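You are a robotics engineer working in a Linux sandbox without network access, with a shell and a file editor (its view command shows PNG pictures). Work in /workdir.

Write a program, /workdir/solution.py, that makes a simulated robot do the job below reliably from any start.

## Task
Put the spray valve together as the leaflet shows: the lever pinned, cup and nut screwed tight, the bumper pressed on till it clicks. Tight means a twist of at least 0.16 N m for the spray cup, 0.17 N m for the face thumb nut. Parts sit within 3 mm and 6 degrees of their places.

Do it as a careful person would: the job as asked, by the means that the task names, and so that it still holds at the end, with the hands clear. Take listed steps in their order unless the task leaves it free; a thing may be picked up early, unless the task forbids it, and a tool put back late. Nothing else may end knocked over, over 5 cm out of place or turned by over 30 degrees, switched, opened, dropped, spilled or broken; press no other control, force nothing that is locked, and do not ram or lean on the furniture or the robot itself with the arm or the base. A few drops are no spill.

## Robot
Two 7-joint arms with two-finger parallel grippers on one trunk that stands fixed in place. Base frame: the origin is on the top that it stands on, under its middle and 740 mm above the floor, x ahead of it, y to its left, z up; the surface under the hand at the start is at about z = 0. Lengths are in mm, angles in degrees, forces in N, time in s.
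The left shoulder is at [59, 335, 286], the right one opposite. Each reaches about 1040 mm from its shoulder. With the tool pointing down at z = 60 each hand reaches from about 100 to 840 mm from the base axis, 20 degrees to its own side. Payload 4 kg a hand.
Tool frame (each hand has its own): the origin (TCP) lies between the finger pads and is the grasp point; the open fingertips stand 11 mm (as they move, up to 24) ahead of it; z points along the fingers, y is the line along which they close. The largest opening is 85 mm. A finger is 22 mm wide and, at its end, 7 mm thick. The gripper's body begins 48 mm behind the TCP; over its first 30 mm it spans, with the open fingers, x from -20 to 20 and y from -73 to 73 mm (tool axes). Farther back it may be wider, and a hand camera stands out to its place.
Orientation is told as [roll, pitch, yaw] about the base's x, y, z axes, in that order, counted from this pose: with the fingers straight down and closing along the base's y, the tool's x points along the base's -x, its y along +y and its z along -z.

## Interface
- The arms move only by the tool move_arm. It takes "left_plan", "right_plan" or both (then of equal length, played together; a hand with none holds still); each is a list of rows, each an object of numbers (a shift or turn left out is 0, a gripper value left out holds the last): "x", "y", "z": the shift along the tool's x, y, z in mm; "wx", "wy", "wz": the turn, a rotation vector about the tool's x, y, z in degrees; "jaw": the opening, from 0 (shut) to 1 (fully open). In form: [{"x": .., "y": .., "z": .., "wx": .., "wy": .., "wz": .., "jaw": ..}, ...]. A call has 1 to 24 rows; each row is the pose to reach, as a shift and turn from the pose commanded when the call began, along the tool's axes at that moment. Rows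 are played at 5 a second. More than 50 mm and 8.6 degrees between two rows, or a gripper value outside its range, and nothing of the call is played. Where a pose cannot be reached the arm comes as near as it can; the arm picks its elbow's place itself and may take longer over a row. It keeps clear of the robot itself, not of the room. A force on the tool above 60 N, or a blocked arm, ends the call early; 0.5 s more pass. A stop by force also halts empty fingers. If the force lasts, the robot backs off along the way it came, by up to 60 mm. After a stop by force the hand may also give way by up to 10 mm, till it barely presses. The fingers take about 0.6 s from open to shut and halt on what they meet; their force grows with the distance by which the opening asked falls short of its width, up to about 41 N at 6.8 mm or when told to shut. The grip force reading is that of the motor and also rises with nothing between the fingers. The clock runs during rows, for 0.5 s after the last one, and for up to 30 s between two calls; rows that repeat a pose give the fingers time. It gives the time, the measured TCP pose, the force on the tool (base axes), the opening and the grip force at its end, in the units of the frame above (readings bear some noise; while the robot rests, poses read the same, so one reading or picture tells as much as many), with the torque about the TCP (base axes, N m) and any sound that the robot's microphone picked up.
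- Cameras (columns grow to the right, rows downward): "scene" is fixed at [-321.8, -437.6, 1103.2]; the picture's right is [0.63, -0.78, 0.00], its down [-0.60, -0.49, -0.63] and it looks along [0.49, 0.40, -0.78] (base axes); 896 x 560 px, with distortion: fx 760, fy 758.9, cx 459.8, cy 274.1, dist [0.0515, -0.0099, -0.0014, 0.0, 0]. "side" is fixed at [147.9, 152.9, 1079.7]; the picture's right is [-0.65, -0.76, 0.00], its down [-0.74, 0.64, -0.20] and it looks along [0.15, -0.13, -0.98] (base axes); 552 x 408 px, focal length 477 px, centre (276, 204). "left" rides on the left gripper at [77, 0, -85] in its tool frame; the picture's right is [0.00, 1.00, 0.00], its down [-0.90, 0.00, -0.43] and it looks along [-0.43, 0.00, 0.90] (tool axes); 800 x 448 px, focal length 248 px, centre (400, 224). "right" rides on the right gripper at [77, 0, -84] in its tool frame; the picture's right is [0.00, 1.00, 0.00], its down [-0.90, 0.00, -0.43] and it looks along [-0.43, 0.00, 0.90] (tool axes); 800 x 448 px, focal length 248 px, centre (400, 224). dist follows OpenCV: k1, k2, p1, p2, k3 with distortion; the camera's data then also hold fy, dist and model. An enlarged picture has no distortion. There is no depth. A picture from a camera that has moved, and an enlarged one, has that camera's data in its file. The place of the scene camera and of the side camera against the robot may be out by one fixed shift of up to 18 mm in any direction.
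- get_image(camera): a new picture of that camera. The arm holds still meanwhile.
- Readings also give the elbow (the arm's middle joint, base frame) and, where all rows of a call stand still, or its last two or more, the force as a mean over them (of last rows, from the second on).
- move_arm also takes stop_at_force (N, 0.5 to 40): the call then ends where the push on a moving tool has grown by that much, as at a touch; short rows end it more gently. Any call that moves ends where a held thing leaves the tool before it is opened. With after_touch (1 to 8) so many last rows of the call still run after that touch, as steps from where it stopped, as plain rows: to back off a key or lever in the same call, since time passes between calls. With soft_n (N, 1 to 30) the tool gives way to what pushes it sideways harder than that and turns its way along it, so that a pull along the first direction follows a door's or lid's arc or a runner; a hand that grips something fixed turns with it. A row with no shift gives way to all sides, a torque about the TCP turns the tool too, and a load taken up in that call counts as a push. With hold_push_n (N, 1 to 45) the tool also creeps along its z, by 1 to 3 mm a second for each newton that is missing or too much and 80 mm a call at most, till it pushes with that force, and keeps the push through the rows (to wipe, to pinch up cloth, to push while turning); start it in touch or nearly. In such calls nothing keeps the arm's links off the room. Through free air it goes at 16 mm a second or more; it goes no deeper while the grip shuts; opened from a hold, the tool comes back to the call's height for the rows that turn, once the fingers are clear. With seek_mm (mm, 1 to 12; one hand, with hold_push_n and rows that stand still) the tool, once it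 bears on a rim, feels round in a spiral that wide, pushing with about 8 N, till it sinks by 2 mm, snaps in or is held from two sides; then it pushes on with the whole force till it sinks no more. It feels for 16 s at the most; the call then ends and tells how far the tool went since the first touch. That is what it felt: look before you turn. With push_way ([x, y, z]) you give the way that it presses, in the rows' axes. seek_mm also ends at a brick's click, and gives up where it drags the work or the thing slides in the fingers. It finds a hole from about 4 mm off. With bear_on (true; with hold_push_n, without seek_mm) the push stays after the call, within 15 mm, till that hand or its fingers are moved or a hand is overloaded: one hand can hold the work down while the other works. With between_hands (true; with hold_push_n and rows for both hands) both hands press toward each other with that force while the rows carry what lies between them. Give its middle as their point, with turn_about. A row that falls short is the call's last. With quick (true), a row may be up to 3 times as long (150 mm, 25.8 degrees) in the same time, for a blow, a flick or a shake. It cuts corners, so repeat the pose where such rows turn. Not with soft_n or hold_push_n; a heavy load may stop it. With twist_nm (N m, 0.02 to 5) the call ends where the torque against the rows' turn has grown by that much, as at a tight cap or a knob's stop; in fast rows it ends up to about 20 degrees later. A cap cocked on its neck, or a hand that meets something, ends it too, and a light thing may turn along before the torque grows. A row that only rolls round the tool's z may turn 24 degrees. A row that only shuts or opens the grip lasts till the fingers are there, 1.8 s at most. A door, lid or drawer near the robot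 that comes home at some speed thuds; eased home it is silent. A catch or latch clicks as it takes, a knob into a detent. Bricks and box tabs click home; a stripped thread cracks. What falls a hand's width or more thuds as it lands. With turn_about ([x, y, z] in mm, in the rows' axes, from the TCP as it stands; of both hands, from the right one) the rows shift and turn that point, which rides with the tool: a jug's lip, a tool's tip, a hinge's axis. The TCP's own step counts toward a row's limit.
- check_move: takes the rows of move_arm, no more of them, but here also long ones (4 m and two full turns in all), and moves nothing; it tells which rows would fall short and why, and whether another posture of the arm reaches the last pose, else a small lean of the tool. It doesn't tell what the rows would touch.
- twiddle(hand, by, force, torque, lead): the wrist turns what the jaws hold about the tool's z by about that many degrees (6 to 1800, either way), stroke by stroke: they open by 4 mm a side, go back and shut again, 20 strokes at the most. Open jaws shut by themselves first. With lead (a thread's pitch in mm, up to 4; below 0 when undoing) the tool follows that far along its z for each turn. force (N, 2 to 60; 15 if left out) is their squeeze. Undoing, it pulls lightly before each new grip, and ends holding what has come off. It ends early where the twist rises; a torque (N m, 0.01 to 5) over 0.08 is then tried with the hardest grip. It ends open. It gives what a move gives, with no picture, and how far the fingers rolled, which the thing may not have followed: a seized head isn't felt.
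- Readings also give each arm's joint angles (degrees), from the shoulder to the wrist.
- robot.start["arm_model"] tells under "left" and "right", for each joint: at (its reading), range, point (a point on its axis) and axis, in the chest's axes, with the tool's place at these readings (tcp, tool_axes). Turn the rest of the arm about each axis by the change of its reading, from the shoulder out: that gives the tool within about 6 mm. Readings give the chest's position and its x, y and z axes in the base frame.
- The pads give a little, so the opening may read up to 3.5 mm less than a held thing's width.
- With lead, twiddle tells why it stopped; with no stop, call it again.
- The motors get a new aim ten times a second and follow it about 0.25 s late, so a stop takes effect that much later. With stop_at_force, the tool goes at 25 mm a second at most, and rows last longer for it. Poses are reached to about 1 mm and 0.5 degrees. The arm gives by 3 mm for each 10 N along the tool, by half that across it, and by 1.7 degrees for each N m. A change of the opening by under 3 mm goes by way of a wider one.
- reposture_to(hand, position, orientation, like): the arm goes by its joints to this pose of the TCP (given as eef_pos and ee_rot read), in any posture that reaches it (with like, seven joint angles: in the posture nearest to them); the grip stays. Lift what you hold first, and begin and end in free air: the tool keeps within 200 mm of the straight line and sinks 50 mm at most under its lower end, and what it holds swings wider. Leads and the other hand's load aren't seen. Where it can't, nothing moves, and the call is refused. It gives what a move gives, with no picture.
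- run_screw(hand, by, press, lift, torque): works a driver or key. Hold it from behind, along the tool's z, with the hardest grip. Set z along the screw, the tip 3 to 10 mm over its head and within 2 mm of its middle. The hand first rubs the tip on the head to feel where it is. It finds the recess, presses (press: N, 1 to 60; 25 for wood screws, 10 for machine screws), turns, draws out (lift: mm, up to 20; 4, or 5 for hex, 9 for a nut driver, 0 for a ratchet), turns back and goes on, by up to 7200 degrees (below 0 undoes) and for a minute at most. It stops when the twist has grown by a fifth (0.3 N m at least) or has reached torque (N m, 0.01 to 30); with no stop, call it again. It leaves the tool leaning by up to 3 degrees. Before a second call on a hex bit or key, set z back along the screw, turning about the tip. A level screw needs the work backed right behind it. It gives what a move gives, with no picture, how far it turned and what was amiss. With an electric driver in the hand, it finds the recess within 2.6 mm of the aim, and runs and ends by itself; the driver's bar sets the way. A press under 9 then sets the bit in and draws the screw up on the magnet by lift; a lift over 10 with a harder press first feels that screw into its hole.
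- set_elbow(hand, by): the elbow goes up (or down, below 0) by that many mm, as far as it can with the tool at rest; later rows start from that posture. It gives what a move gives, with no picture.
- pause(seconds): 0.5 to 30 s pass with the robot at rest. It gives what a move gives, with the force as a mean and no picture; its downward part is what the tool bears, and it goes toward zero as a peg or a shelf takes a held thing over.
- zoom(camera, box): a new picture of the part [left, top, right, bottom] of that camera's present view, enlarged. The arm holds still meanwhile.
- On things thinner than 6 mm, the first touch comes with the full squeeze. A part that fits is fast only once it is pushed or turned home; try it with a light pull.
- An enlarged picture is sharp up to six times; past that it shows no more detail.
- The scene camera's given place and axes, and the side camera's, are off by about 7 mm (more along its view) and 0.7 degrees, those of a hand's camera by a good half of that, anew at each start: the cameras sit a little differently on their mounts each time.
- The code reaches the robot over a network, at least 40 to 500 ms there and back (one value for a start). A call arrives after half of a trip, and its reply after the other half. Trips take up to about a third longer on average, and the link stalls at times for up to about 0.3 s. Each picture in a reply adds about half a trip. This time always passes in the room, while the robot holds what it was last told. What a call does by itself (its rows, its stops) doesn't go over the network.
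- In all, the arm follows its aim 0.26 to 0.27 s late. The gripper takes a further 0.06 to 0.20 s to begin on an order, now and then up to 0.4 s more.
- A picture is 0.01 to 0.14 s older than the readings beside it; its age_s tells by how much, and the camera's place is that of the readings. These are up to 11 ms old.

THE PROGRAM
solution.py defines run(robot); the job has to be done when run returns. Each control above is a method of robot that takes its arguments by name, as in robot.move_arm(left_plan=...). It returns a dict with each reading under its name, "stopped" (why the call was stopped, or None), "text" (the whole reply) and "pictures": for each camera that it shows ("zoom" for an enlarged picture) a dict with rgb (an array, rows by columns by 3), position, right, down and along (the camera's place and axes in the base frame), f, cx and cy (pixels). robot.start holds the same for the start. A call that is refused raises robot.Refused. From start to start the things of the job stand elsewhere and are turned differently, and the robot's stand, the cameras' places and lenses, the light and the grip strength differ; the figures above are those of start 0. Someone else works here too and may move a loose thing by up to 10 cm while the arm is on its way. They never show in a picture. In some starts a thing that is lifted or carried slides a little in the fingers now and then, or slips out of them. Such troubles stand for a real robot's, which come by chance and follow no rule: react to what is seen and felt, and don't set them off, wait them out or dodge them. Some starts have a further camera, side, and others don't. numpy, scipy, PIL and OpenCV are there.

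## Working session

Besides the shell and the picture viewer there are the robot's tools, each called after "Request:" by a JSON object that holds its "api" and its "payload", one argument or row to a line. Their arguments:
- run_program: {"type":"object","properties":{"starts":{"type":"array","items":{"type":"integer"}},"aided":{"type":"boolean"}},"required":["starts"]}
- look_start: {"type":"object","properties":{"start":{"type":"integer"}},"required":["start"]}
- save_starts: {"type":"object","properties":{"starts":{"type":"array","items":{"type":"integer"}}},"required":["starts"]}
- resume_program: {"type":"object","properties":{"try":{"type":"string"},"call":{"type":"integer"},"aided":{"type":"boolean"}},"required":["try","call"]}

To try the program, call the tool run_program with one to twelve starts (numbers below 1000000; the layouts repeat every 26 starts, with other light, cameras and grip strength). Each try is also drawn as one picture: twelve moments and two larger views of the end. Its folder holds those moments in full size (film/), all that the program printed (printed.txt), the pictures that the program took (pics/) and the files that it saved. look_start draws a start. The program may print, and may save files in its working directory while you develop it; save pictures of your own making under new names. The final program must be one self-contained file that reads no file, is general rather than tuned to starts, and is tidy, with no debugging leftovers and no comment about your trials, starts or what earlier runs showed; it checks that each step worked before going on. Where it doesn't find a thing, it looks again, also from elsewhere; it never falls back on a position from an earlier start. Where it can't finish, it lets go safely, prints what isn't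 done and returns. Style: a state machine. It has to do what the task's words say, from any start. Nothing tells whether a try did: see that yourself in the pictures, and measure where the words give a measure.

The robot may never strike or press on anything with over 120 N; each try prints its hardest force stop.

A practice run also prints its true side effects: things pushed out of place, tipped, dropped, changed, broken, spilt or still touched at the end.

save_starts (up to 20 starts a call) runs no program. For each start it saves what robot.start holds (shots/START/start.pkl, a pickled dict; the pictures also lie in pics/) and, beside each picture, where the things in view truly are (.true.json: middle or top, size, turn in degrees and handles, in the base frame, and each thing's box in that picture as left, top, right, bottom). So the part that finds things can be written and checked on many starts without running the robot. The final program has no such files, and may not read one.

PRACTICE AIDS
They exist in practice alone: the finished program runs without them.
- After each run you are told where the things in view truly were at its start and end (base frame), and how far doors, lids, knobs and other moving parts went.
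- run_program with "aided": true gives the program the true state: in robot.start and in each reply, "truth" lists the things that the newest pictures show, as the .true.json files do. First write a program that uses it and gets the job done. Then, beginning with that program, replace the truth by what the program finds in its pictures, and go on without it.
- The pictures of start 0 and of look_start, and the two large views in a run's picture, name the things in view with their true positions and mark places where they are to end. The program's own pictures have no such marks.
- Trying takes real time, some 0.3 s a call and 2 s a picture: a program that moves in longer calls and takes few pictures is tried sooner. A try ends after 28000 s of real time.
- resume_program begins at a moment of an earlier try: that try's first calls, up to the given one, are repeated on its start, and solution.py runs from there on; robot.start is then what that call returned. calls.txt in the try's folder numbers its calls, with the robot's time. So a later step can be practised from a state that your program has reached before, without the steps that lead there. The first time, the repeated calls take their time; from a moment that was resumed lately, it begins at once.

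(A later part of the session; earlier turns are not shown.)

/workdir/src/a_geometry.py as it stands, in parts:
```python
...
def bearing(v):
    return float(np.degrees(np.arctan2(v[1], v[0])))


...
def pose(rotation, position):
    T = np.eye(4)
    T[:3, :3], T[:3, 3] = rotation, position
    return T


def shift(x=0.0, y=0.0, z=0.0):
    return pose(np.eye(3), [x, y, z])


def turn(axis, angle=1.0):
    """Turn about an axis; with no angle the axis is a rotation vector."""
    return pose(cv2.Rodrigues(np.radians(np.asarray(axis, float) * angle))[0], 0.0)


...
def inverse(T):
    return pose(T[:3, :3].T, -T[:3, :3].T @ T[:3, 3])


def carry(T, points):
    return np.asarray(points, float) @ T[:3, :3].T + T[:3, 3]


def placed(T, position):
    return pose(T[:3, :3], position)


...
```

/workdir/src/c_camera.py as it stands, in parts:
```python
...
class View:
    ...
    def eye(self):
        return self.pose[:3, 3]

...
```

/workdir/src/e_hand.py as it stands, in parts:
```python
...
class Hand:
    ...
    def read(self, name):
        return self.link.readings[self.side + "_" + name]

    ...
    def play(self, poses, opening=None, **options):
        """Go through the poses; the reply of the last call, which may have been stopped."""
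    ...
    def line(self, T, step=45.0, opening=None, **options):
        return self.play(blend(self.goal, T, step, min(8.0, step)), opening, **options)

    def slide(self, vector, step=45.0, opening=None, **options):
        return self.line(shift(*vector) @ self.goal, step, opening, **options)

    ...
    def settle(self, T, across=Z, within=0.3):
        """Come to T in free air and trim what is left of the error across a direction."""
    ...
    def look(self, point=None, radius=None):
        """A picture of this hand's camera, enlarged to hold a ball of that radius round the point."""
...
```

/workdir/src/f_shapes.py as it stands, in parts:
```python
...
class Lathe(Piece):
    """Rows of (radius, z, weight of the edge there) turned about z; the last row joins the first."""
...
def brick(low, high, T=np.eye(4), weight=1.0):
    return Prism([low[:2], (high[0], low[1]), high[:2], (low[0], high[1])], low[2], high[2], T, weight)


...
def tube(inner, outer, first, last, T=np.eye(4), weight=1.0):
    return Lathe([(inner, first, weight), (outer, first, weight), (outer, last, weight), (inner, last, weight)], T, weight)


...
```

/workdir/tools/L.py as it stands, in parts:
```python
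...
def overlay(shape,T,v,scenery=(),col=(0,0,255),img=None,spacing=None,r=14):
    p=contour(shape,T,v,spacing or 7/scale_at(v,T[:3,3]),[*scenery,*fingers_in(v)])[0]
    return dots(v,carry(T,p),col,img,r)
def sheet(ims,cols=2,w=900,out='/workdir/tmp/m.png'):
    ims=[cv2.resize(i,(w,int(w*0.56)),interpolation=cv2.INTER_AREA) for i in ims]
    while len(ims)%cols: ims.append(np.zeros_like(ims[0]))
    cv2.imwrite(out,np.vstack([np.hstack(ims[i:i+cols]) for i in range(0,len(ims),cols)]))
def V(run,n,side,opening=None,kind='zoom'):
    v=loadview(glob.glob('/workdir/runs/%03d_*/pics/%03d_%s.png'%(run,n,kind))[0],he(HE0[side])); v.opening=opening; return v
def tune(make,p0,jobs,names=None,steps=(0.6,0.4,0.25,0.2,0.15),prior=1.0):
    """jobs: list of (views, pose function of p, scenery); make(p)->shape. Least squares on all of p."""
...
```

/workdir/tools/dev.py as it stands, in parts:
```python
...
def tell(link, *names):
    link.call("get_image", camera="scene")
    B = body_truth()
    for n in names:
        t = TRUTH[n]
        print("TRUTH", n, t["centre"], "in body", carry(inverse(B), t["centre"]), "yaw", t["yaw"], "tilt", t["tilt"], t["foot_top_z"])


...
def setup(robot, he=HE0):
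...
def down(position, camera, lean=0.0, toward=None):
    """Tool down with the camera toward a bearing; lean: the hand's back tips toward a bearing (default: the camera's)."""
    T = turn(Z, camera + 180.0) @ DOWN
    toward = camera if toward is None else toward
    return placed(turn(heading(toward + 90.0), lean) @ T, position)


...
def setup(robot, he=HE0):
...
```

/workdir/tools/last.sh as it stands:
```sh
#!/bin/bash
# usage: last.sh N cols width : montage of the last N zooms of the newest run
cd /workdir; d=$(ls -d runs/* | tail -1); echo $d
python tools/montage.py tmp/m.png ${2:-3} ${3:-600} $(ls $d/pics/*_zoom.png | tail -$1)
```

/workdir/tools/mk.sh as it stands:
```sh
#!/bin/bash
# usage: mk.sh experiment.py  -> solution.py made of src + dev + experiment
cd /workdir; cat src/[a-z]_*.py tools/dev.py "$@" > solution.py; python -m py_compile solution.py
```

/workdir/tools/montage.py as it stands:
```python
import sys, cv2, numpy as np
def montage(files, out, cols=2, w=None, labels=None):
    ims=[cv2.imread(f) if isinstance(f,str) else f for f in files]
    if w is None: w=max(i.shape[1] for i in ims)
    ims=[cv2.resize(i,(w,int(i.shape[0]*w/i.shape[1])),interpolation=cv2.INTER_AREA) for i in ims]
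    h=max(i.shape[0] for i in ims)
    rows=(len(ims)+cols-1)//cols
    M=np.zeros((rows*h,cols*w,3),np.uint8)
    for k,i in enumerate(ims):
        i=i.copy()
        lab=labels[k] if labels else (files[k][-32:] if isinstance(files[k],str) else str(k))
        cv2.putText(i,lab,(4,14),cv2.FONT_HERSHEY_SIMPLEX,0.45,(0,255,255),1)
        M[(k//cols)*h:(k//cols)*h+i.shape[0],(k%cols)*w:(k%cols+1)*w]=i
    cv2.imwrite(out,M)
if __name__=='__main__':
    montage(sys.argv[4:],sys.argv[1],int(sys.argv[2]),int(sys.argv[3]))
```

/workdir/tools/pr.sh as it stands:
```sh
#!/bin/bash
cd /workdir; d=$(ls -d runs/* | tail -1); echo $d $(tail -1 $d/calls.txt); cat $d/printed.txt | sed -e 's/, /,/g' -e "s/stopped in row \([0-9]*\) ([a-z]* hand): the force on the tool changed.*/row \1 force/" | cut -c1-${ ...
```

View /workdir/tmp/m.png

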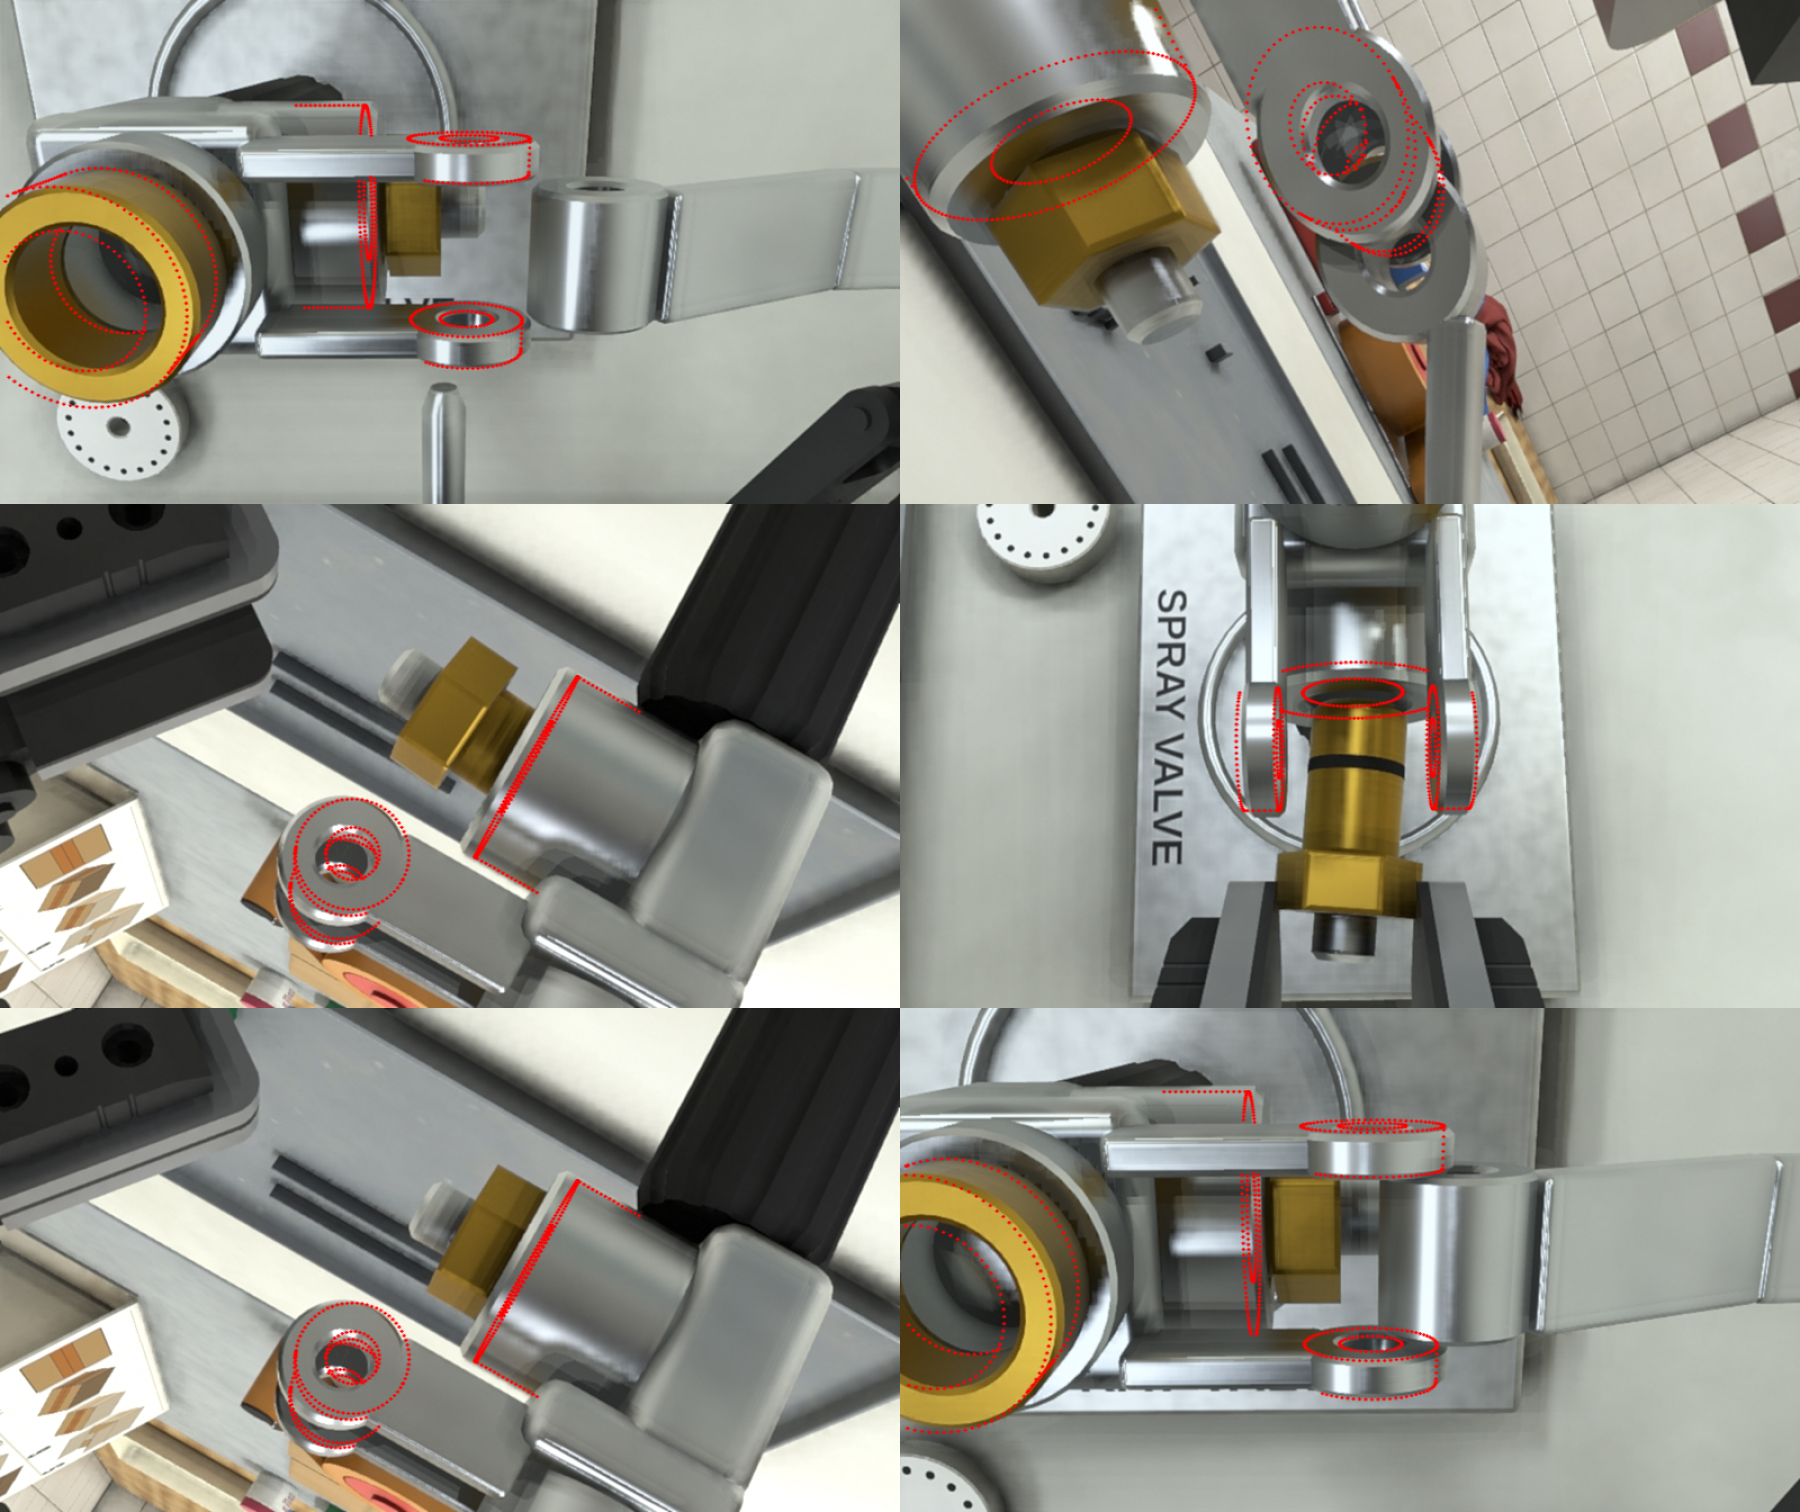

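```bash
cd /workdir; cat runs/004_start0/pics/005_zoom.json; echo; ls runs/004_start0/pics | grep -v json | tr '\n' ' '; echo; ls runs/005_start0/pics | grep -v json | tr '\n' ' '; head -c 600 runs/004_start0/printed.txt
```

```text
{"position": [408.2, 146.5, 316.1], "right": [-0.0001, 1.0, 0.0002], "down": [0.9025, 0.0, 0.4307], "along": [0.4307, 0.0002, -0.9025], "f": 1481.9, "cx": 409.0, "cy": 842.2, "age_s": 0.036}
000_left.png 000_right.png 000_scene.png 000_side.png 003_left.png 004_zoom.png 005_zoom.png 008_left.png 009_zoom.png 010_zoom.png 012_left.png 013_zoom.png 014_zoom.png 018_left.png 019_zoom.png 020_zoom.png 022_left.png 023_zoom.png 024_zoom.png 028_left.png 029_zoom.png 030_zoom.png 032_left.png 033_zoom.png 034_zoom.png 038_left.png 039_zoom.png 040_zoom.png 042_left.png 043_zoom.png 044_zoom.png 047_left.png 048_zoom.png 049_zoom.png 052_left.png 053_zoom.png 054_zoom.png 
000_left.png 000_right.png 000_scene.png 000_side.png 003_zoom.png 005_zoom.png 010_zoom.png 013_zoom.png 017_zoom.png 020_zoom.png 024_zoom.png 027_zoom.png 032_zoom.png 038_zoom.png 040_zoom.png 045_zoom.png 047_zoom.png 052_zoom.png 054_zoom.png 059_zoom.png 062_zoom.png 066_zoom.png 069_zoom.png 073_zoom.png 076_zoom.png 086_scene.png go right [ 425. -330.  350.] err [-0.4 -2.4  0.6] [ 0.2 -0.1  0.1] F [-0.4, -0.5, -0.4] w 85.4 0.0 t 1.4 q [-40.7, 11.9, -49.2, 89.5, 8.8, 82.7, 171.1]
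go left [486. 144. 230.] err [-1.   2.6  1.4] [0.  0.  0.1] F [0.0, 0.3, 0.2] w 85.3 0.1 t 3.4 q [-1.7, 29.9, -38.8, 88.3, 19.6, 68.8, 139.4]
go left [375.8 145.5 237. ] err [ 0.25 -3.26  0.1 ] [-0.09  0.1  -0.13] F [-0.7, -0.2, -0.9] w 85.3 0.0 t 5.6 q [2.1, 5.7, -41.7, 119.9, 24.7, 44.0, 120.7]
go left [337.7 145.5 205.1] err [4.92 0.84 2.69] [ 0.07  3.4  -0.03] F [0.8, 0.3, -0.4] w 85.3 0.0 t 8.2 q [25.9, 13.1, -52.6, 144.9, 81.9, 55.7, 35.5
```

```bash
cd /workdir; cat > tmp/t.py <<'EOF'
exec(open('/workdir/tools/L.py').read())
def cham(ri,ro,a,b,ci,co,T=np.eye(4),w=1.0):
    return Lathe([(ri+ci,a,w),(ro-co,a,w),(ro,a+co,w),(ro,b-co,w),(ro-co,b,w),(ri+ci,b,w),(ri,b-ci,w),(ri,a+ci,w)],T,w)
names='hx hz ro ri yi yo ci co bz bx br bi bco bci tz to ti tco tci cz cr cco x1 y1 a1 x2 y2 a2'.split()
p0=[40,157,7,3.2,9,13,.7,.6,131,26,14.5,7.3,1,1,180,11,7,.8,.8,168,14,1, 420.8,144.2,163,330.4,126.3,0]
def body(p):
    hx,hz,ro,ri,yi,yo,ci,co,bz,bx,br,bi,bco,bci,tz,to,ti,tco,tci,cz,cr,cco=p[:22]
    sh=[Lathe([(ti,160,0),(to,160,0),(to,cz,1),(to,tz-tco,1),(to-tco,tz,1),(ti+tci,tz,1),(ti,tz-tci,1)]),
        Lathe([(7.5,156,0),(cr,156,0),(cr,cz-cco,1),(cr-cco,cz,1),(7.5,cz,0)]), brick((-15,-15,114),(15,15,156),weight=0),
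        Lathe([(bi,14,0),(br,14,0),(br,bx-bco,1),(br-bco,bx,1),(bi+bci,bx,1),(bi,bx-bci,1)],shift(z=bz)@ALONG_X), tube(0,14,19,114,weight=0)]
    for a,b in ((yi,yo),(-yo,-yi)):
        sh+= [cham(ri,ro,a,b,ci,co,shift(hx,0,hz)@ALONG_Y), brick((12,a,hz-5.5),(hx-4.5,b,hz+5.5),weight=0)]
    return sh
v2=[V(20,157,'left'),V(21,166,'right'),V(16,109,'right'),V(16,98,'right'),V(16,99,'left'),V(21,167,'left')]
v1=[V(4,n,'left') for n in (4,5,9,13,19,23,29,33,39)]
f1=lambda p: shift(p[22],p[23])@turn(Z,p[24]); f2=lambda p: shift(p[25],p[26])@turn(Z,p[27])
F=Fit(body(p0),f1(p0),v1,[3,3,0,0,0,3]); print(F.support,F.amounts,F.shares); p0[22:25]=*F.pose[:2,3],bearing(F.pose[:3,0])
p=tune(body,p0,[(v1,f1,[]),(v2,f2,[])],names)
sheet([overlay(body(p),f2(p),v,spacing=.9) for v in v2[:2]]+[overlay(body(p),f1(p),v1[i],spacing=.9) for i in (1,3,5,7)],2,900)
EOF
time python tmp/t.py
```

```text
0.26612539574073507 [-0.35 -0.11  0.   -0.   -0.   -0.09] [0.35 0.32 0.28 0.21 0.31 0.24 0.26 0.24 0.26]
support 0.40 hx=38.30 hz=157.97 ro=8.04 ri=3.30 yi=8.96 yo=11.90 ci=0.00 co=0.02 bz=131.26 bx=26.39 br=14.94 bi=7.25 bco=0.98 bci=1.03 tz=179.37 to=10.86 ti=7.16 tco=-0.05 tci=0.01 cz=167.70 cr=12.81 cco=0.03 x1=421.13 y1=144.24 a1=162.63 x2=330.94 y2=126.42 a2=0.34
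real	1m12.175s
user	1m13.809s
sys	0m0.883s
```

View /workdir/tmp/m.png

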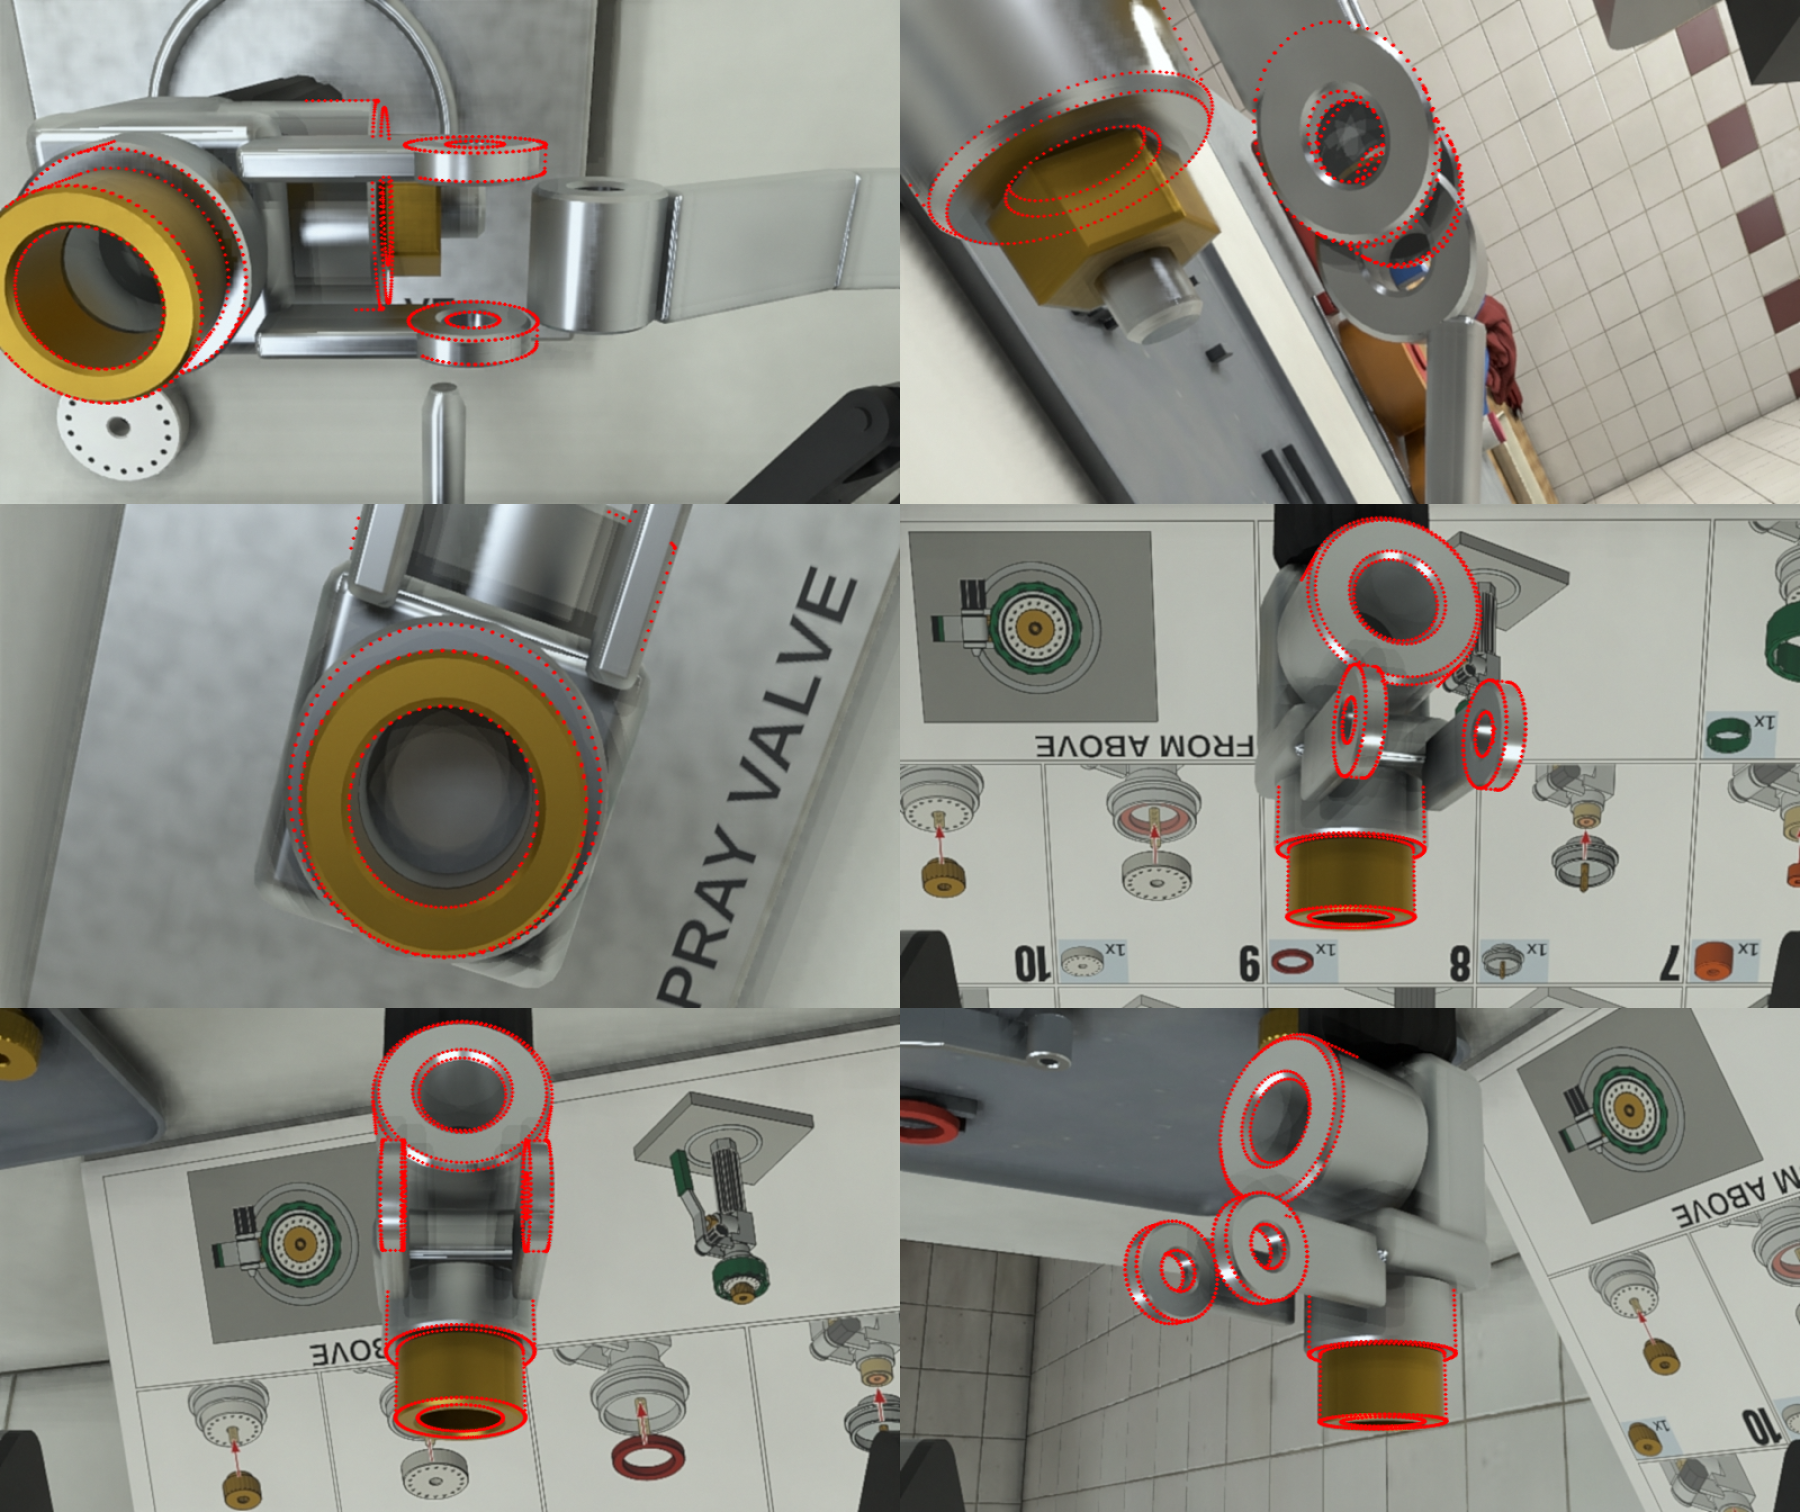

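```bash
cd /workdir; cat > tmp/t.py <<'EOF'
exec(open('/workdir/tools/L.py').read())
def cham(ri,ro,a,b,ci,co,T=np.eye(4),w=1.0):
    return Lathe([(ri+ci,a,w),(ro-co,a,w),(ro,a+co,w),(ro,b-co,w),(ro-co,b,w),(ri+ci,b,w),(ri,b-ci,w),(ri,a+ci,w)],T,w)
vl,vr=V(20,157,'left'),V(20,158,'right')
R0 = pose(np.stack([Z, -X, -Y], 1), 0)
eye=[cham(3.3,7.5,-8,8,.6,.5)]
F=Fit(eye,shift(384.5,126.3,157)@turn(Y,-60)@R0,[vl,vr],[3,3,3,2,2,0]); print(F.support,F.amounts,F.shares,F.pose[:3,3]); Te=F.pose
print('in tool',inverse(vr.tool)@Te)
pin=[Lathe([(0,-6,0),(3,-6,0),(3,21,0),(2,24,1),(0,24,0)],ALONG_X)]
F=Fit(pin,shift(366.5,126.3-42.5,157)@turn(Z,90),[vl],[3,3,0,0,0,2]); print(F.support,F.amounts,F.shares,F.pose[:3,3]); Tp=F.pose
ear=[cham(3.3,7.3,a,b,.7,.5,ALONG_Y) for a,b in((9,12),(-12,-9))]
v2=V(21,166,'right')
F=Fit(ear,shift(369.2,126.6,157.9),[vl,v2,V(21,169,'right'),V(21,172,'right')],[2,2,2,0,0,0]); print(F.support,F.amounts,F.shares,F.pose[:3,3]); Ta=F.pose
a=overlay(eye,Te,vl); a=overlay(pin,Tp,vl,img=a); a=overlay(ear,Ta,vl,img=a)
crop=lambda im,x,y:cv2.resize(im[y-112:y+112,x-200:x+200],None,fx=2.25,fy=2.25,interpolation=cv2.INTER_CUBIC)
sheet([crop(a,440,230),crop(overlay(eye,Te,vr,r=8),450,180),crop(overlay(ear,Ta,v2,r=8),400,130),crop(overlay(ear,Ta,V(21,172,'right'),r=8),400,230)],2,900)
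EOF
time python tmp/t.py
```

```text
0.3668804801411713 [ 0.05  0.03  0.57 -0.12 -0.78  0.  ] [0.4  0.33] [384.44 125.73 157.  ]
in tool [[  1.     0.08  -0.01  91.76]
 [  0.08  -1.    -0.   -13.32]
 [ -0.01   0.    -1.    18.24]
 [  0.     0.     0.     1.  ]]
0.5975003502008165 [ 0.34  0.9  -0.   -0.    0.   -0.42] [0.6] [365.6   84.14 157.  ]
0.3440189471251923 [ 0.14 -0.66  0.11 -0.   -0.    0.  ] [0.29 0.3  0.34 0.44] [369.34 125.94 158.01]
real	0m4.092s
user	0m4.629s
sys	0m0.380s
```

View /workdir/tmp/m.png

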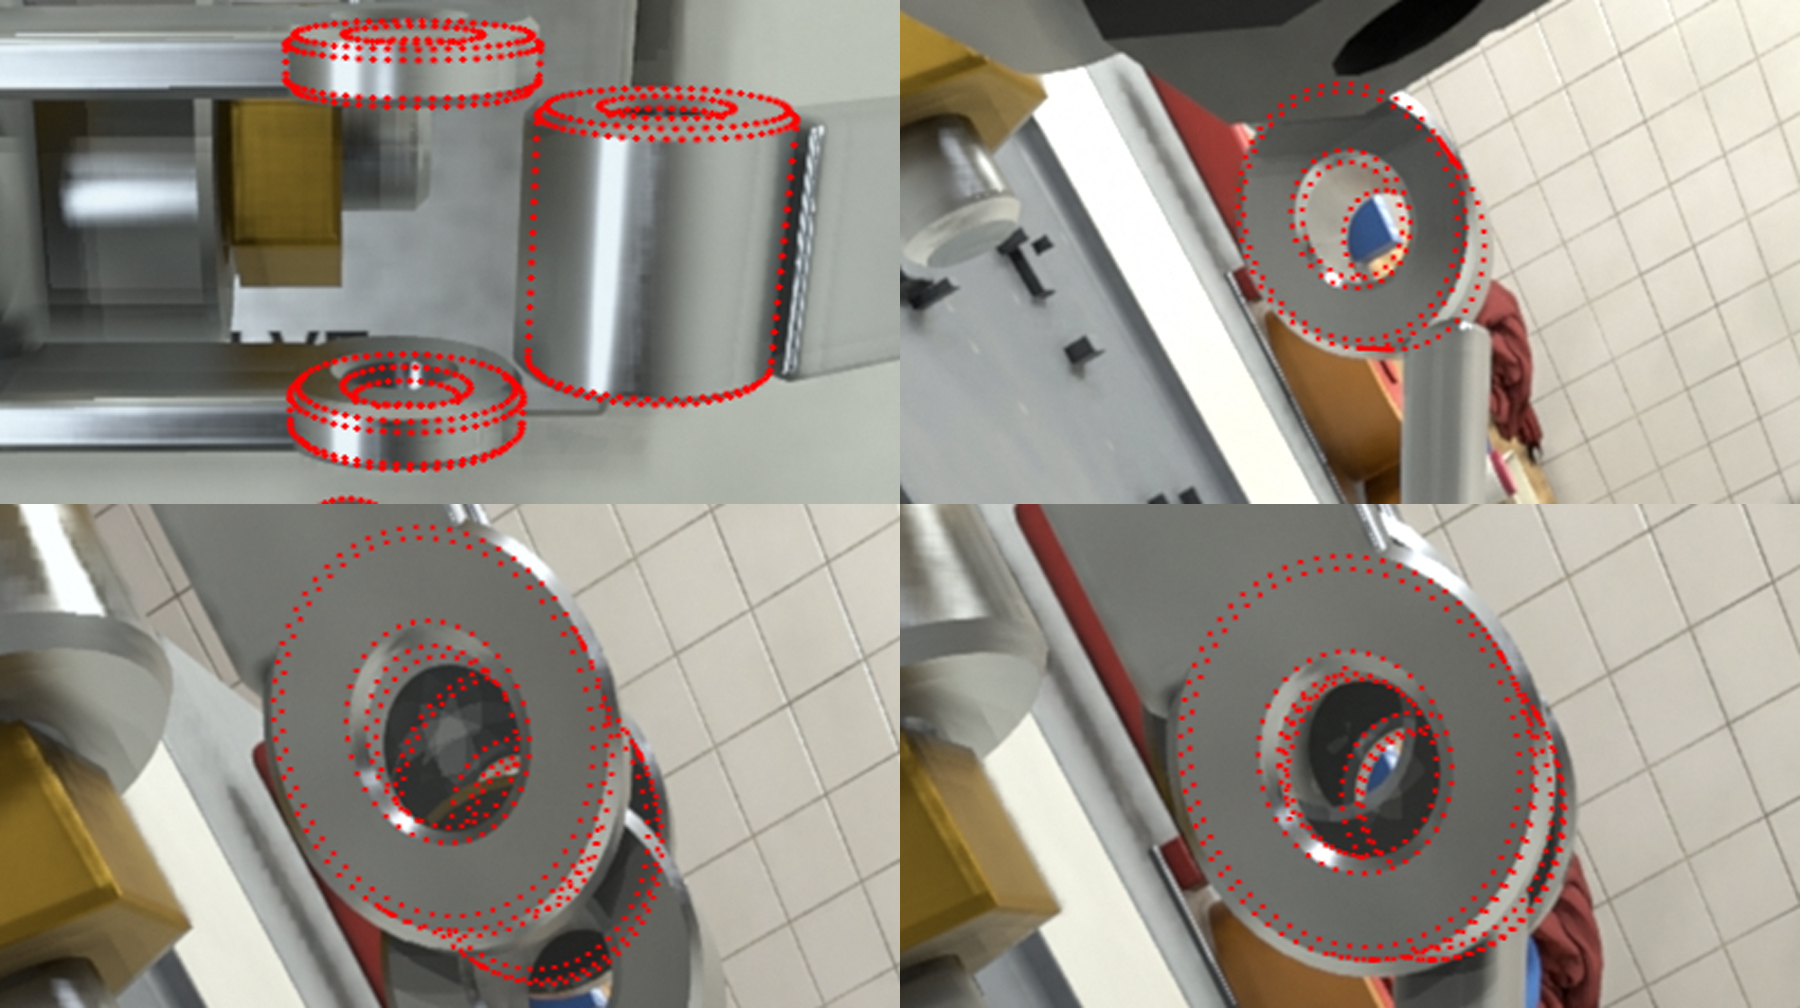

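```bash
cd /workdir; cat > exp/e7.py <<'EOF'

def run(robot):
    link, L, R = setup(robot)
    H = np.array([369.0, 126.2, 158.0])
    e = carry(R.pose, [91.76, -13.32, 18.24])
    print("eye", e)
    R.settle(shift(*(H - e)) @ R.pose, np.zeros(3))
    print("eye", carry(R.pose, [91.76, -13.32, 18.24]))
    R.look(H, 20); L.look(H, 25)
    tipv = np.array([32.5, 0.0, 18.9])
    P0 = down([0, 0, 0], 90)
    at = lambda dx, dz, depth: placed(P0, H + [dx, -12 + depth, dz] - carry(P0, tipv))
    L.line(at(0, 0, -3), 15)
    L.look(H, 25)
    for dx, dz in ((2.6, 0), (2.0, 0), (-2.0, 0), (0, 2.0), (0, -2.0), (1.3, 0), (0, 0)):
        L.settle(at(dx, dz, -3), Y)
        print("TRY", dx, dz, "tip", carry(L.pose, tipv) - H)
        L.slide([0, 12, 0], 1.5, stop_at_force=4)
        print("   END tip", carry(L.pose, tipv) - H, "R force", R.force)
        if dx or dz:
            L.slide([0, -3 - 12 - (carry(L.pose, tipv) - H)[1], 0], 4)
    L.look(H, 25)
    L.slide([0, 10, 0], 1.5, stop_at_force=4)
    print("   END tip", carry(L.pose, tipv) - H, "R force", R.force)
    L.look(H, 25)
    tell(link, "lever", "pin", "body")
EOF
tools/mk.sh exp/e7.py
```

```text
(no output)
```

Request:
{"api": "resume_program", "payload": {
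  "try": "021_start0",
  "call": 142,
  "aided": true
}}

```text
start 0: the program ran to its end; ended at 238 s after 56 calls; force stops 0; side effects: sprayer lever is still touched; sprayer pin is still touched; picture: runs/022_start0/film.png
truly, at the start (base frame, mm): spray valve body middle [421.0, 144.0, 90.0], turned 163.0 degrees; hold-open ring middle [414.0, 519.0, 15.0], turned -91.0 degrees; valve cartridge middle [291.0, 403.0, 19.0], turned -1.0 degrees; squeeze lever middle [358.0, -79.0, 20.0], turned -90.0 degrees; pivot pin middle [299.0, 510.0, 18.0], turned -91.0 degrees; mesh strainer middle [502.0, 287.0, 7.0], turned 71.0 degrees; flow restrictor middle [541.0, 225.0, 5.0], turned 80.0 degrees; face gasket middle [380.0, -190.0, 15.0], turned -90.0 degrees; spray face middle [261.0, 35.0, 6.0], turned -53.0 degrees; spray cup middle [274.0, -230.0, 27.0], turned -7.0 degrees; face thumb nut middle [490.0, -33.0, 12.0], turned -107.0 degrees; rubber bumper middle [510.0, 381.0, 15.0], turned -46.0 degrees; spray valve leaflet middle [672.0, 149.0, 133.0], turned -90.0 degrees; grey parts tray middle [390.0, -135.0, 7.0], turned -90.0 degrees; grey parts tray middle [383.0, 459.0, 9.0], turned -91.0 degrees
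truly, at the end (base frame, mm): spray valve body middle [330.0, 126.0, 90.0], turned 0.0 degrees; hold-open ring middle [329.0, 126.0, 22.0], turned -124.0 degrees; valve cartridge middle [353.0, 127.0, 130.0], turned -171.0 degrees; squeeze lever middle [419.0, 127.0, 140.0], turned 0.0 degrees; pivot pin middle [369.0, 93.0, 158.0], turned 0.0 degrees; mesh strainer middle [502.0, 287.0, 7.0], turned 71.0 degrees; flow restrictor middle [541.0, 225.0, 5.0], turned 80.0 degrees; face gasket middle [380.0, -190.0, 15.0], turned -90.0 degrees; spray face middle [261.0, 35.0, 6.0], turned -53.0 degrees; spray cup middle [274.0, -230.0, 27.0], turned -7.0 degrees; face thumb nut middle [490.0, -33.0, 12.0], turned -107.0 degrees; rubber bumper middle [510.0, 381.0, 15.0], turned -46.0 degrees; spray valve leaflet middle [672.0, 149.0, 133.0], turned -90.0 degrees; grey parts tray middle [390.0, -135.0, 7.0], turned -90.0 degrees; grey parts tray middle [383.0, 459.0, 9.0], turned -91.0 degrees
w=15.7 g=40 q=[66, 23, 37, 107, -17, 54, -110] t=228 (1.6s)
#42 mv l1  p=[370.5, 78.1, 176.9] r=[0.1, -0.1, -90.1] F=[-0.3, 0.4, -0.3] M=[0.01, 0.02, -0.01] w=15.7 g=41 q=[66, 23, 37, 107, -17, 54, -111] t=228 (1.6s)
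TRY 1.3 0 tip [  1.54 -15.51   0.04]
#43 mv l8 {'stop_at_force': 4} p=[370.0, 82.0, 176.9] r=[0.1, -0.1, -90.1] F=[-0.4, -0.5, -0.8] M=[0.0, 0.02, 0.02] w=15.7 g=40 q=[66, 23, 37, 108, -17, 54, -110] t=230 (2.8s) STOP: stopped in row 5 (left hand): the force on the tool changed by as much as was asked
   END tip [  1.04 -11.61   0.04] R force [-0.7 -0.1 -0.2]
#44 mv l1  p=[370.3, 78.3, 176.8] r=[0.1, 0.0, -90.1] F=[-0.5, -0.6, -0.2] M=[-0.01, 0.01, 0.02] w=15.7 g=42 q=[66, 23, 37, 107, -17, 54, -111] t=231 (1.3s)
#45 mv l1  p=[369.0, 78.3, 176.5] r=[0.2, -0.1, -90.1] F=[-0.9, 0.5, -0.6] M=[-0.01, -0.01, -0.02] w=15.7 g=40 q=[66, 23, 37, 108, -17, 54, -111] t=232 (1.4s)
#46 mv l1  p=[369.0, 78.4, 176.4] r=[0.1, -0.1, -90.1] F=[0.4, 0.2, 0.1] M=[0.0, -0.01, 0.0] w=15.7 g=40 q=[66, 23, 37, 108, -17, 54, -111] t=232 (1.6s)
#47 mv l1  p=[369.0, 78.5, 177.3] r=[0.1, -0.1, -90.1] F=[0.2, -0.1, -0.5] M=[0.03, -0.01, 0.0] w=15.7 g=41 q=[66, 23, 37, 108, -17, 54, -111] t=233 (1.3s)
#48 mv l1  p=[369.0, 78.4, 177.2] r=[0.1, -0.1, -90.1] F=[0.0, 0.1, 0.5] M=[0.0, -0.02, 0.02] w=15.7 g=40 q=[66, 23, 37, 108, -17, 54, -111] t=234 (1.7s)
#49 mv l1  p=[369.9, 79.6, 176.1] r=[0.1, -0.1, -90.1] F=[-0.1, -0.3, 0.3] M=[0.0, -0.01, -0.01] w=15.7 g=40 q=[66, 23, 37, 108, -17, 54, -110] t=235 (1.4s)
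TRY 0 0 tip [  0.94 -14.01  -0.76]
#50 mv l8 {'stop_at_force': 4} p=[369.2, 82.4, 177.1] r=[-0.1, -0.1, -90.1] F=[0.4, 0.5, 0.6] M=[0.01, 0.03, -0.01] w=15.7 g=40 q=[66, 23, 37, 108, -17, 54, -110] t=236 (3.0s) STOP: stopped in row 5 (left hand): the force on the tool changed by as much as was asked
   END tip [  0.18 -11.21   0.24] R force [-0.4  0.6 -0.9]
#51 zoom left
#52 mv l7 {'stop_at_force': 4} p=[368.7, 85.3, 178.2] r=[-0.1, -0.1, -90.0] F=[-0.4, 0.1, 0.1] M=[0.02, 0.01, 0.04] w=15.7 g=41 q=[65, 22, 37, 108, -16, 54, -110] t=238 (2.5s) STOP: stopped in row 5 (left hand): the force on the tool changed by as much as was asked
   END tip [-0.38 -8.17  1.47] R force [0.  0.2 0. ]
#53 zoom left
#54 get_image scene
TRUTH lever [419.0, 127.0, 140.0] in body [ 89.   1. 140.] yaw 0.0 tilt 60 [95.0, 186.0]
TRUTH pin [369.0, 93.0, 158.0] in body [ 39. -33. 158.] yaw 0.0 tilt 89 [150.0, 166.0]
TRUTH body [330.0, 126.0, 90.0] in body [ 0.  0. 90.] yaw 0.0 tilt 0 [0.0, 180.0]
```

```bash
cd /workdir; tools/pr.sh 200 | grep -E "runs|TRY|END|stop_at|TEXT|TRUTH|eye|Error"; tools/last.sh 5 3 600
```

```text
runs/022_start0 198 238.0 s get_image
eye [366.15 126.12 156.62]
eye [368.3  126.52 158.28]
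TRY 2.6 0 tip [  2.79 -14.14   0.25]
#14 mv l8 {'stop_at_force': 4} p=[371.6,81.9,177.5] r=[0.1,0.1,-90.0] F=[0.0,-0.6,0.5] M=[-0.01,-0.03,0.02] w=15.7 g=41 q=[66,23,38,107,-17,54,-110] t=202 (2.7s) STOP: row 5 force
   END tip [  2.59 -11.64   0.75] R force [ 0.3  0.  -1. ]
TRY 2.0 0 tip [  1.89 -14.44   0.45]
#21 mv l8 {'stop_at_force': 4} p=[371.3,82.2,176.5] r=[0.1,0.1,-90.0] F=[-1.1,-0.3,0.4] M=[-0.02,-0.01,0.01] w=15.7 g=40 q=[66,23,38,108,-17,54,-110] t=208 (2.2s) STOP: row 5 force
   END tip [  2.29 -11.34  -0.25] R force [-0.3 -0.5 -0.9]
TRY -2.0 0 tip [ -1.71 -14.94  -0.25]
#28 mv l8 {'stop_at_force': 4} p=[366.5,82.1,177.5] r=[0.2,-0.2,-90.1] F=[-0.1,-0.5,-0.7] M=[0.02,-0.04,0.0] w=15.7 g=41 q=[66,22,37,108,-17,53,-110] t=214 (3.2s) STOP: row 5 force
   END tip [ -2.42 -11.54   0.58] R force [ 0.5  0.2 -1.2]
TRY 0 2.0 tip [ -0.14 -15.38   2.37]
#32 mv l8 {'stop_at_force': 4} p=[369.2,89.6,178.5] r=[-0.2,0.2,-89.6] F=[-1.0,-0.6,-0.2] M=[-0.01,0.02,0.01] w=15.7 g=41 q=[66,22,38,108,-16,54,-110] t=219 (3.8s)
   END tip [-0.14 -3.91  1.81] R force [ 0.6 -0.4 -0.6]
TRY 0 -2.0 tip [  0.46 -16.98  -1.73]
#39 mv l8 {'stop_at_force': 4} p=[369.4,82.0,175.5] r=[-0.2,0.3,-89.6] F=[1.0,-0.8,0.1] M=[-0.04,-0.03,0.0] w=15.7 g=41 q=[66,23,37,108,-17,54,-111] t=226 (3.0s) STOP: row 6 force
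   END tip [  0.06 -11.48  -1.13] R force [-0.5 -0.6 -0.2]
TRY 1.3 0 tip [  1.54 -15.51   0.04]
#43 mv l8 {'stop_at_force': 4} p=[370.0,82.0,176.9] r=[0.1,-0.1,-90.1] F=[-0.4,-0.5,-0.8] M=[0.0,0.02,0.02] w=15.7 g=40 q=[66,23,37,108,-17,54,-110] t=230 (2.8s) STOP: row 5 force
   END tip [  1.04 -11.61   0.04] R force [-0.7 -0.1 -0.2]
TRY 0 0 tip [  0.94 -14.01  -0.76]
#50 mv l8 {'stop_at_force': 4} p=[369.2,82.4,177.1] r=[-0.1,-0.1,-90.1] F=[0.4,0.5,0.6] M=[0.01,0.03,-0.01] w=15.7 g=40 q=[66,23,37,108,-17,54,-110] t=236 (3.0s) STOP: row 5 force
   END tip [  0.18 -11.21   0.24] R force [-0.4  0.6 -0.9]
#52 mv l7 {'stop_at_force': 4} p=[368.7,85.3,178.2] r=[-0.1,-0.1,-90.0] F=[-0.4,0.1,0.1] M=[0.02,0.01,0.04] w=15.7 g=41 q=[65,22,37,108,-16,54,-110] t=238 (2.5s) STOP: row 5 force
   END tip [-0.38 -8.17  1.47] R force [0.  0.2 0. ]
TRUTH lever [419.0,127.0,140.0] in body [ 89.   1. 140.] yaw 0.0 tilt 60 [95.0,186.0]
TRUTH pin [369.0,93.0,158.0] in body [ 39. -33. 158.] yaw 0.0 tilt 89 [150.0,166.0]
TRUTH body [330.0,126.0,90.0] in body [ 0.  0. 90.] yaw 0.0 tilt 0 [0.0,180.0]
runs/022_start0
```

View /workdir/tmp/m.png

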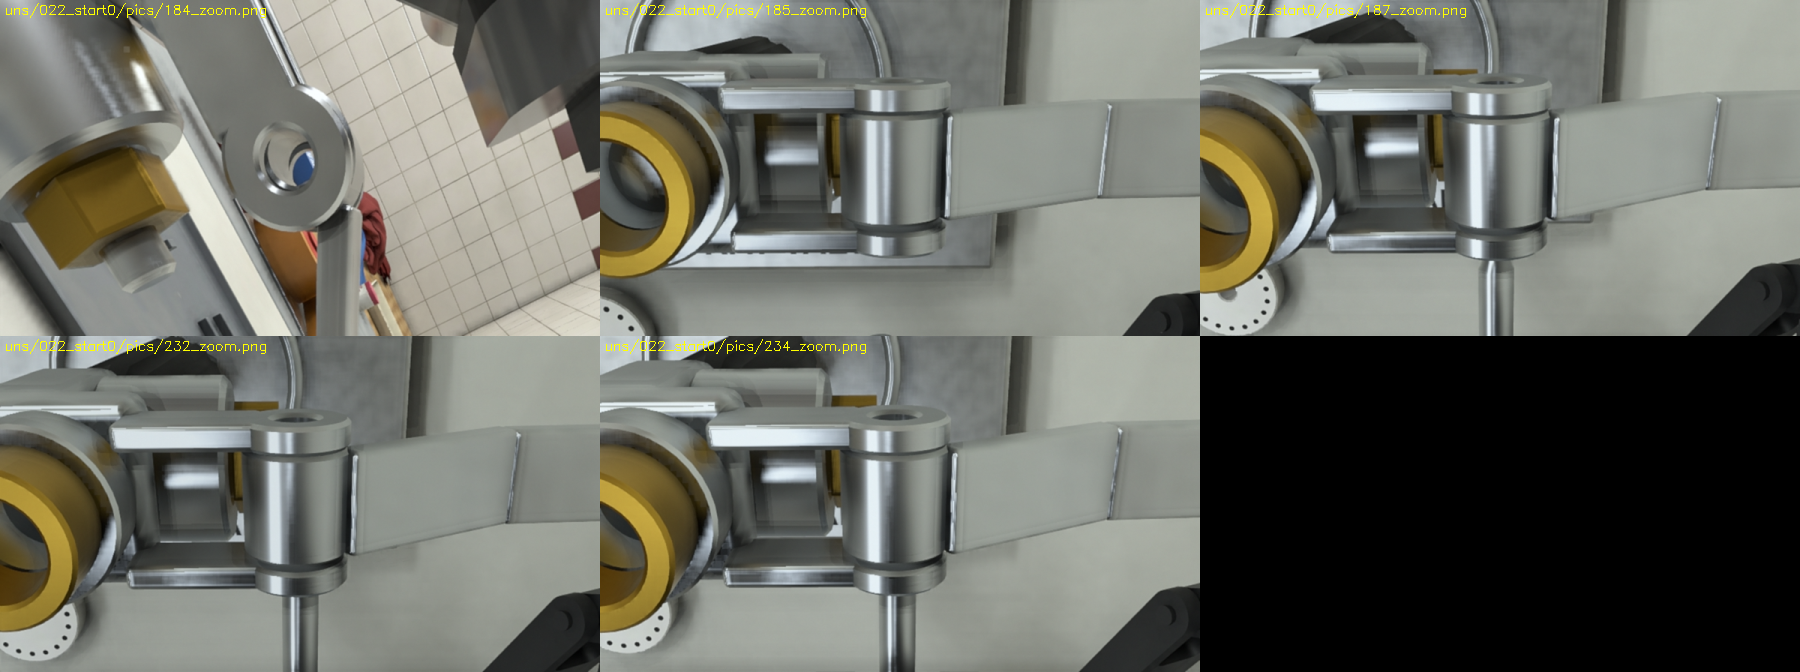

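```bash
cd /workdir; cat > exp/e8.py <<'EOF'

def run(robot):
    link, L, R = setup(robot)
    H = np.array([369.0, 126.2, 158.0])
    tipv = np.array([32.5, 0.0, 20.6])
    P0 = down([0, 0, 0], 90)
    at = lambda dx, dz, depth: placed(P0, H + [dx, -12 + depth, dz] - carry(P0, tipv))
    def back():
        L.slide([0, -3 - 12 - (carry(L.pose, tipv) - H)[1], 0], 4)
    back()
    for mode, dx, dz in (("soft", 1.5, 0), ("soft", 0, -1.5), ("soft", -2.2, 0), ("push", 1.5, 0), ("push", 0, -2), ("seek", 2.5, 0), ("seek", -1.5, 3)):
        L.line(at(dx, dz, -2), 5)
        print("TRY", mode, dx, dz, "tip", carry(L.pose, tipv) - H)
        if mode == "soft":
            L.slide([0, 14, 0], 1.0, stop_at_force=6, soft_n=1.2)
        elif mode == "push":
            L.play([L.goal] * 8, hold_push_n=4, push_way=[1, 0, 0], soft_n=1.2)
        else:
            L.play([L.goal] * 3, hold_push_n=4, push_way=[1, 0, 0], seek_mm=4)
        print("   END tip", carry(L.pose, tipv) - H, "R force", R.force)
        tell(link, "pin", "body")
        back()
EOF
tools/mk.sh exp/e8.py
```

```text
(no output)
```

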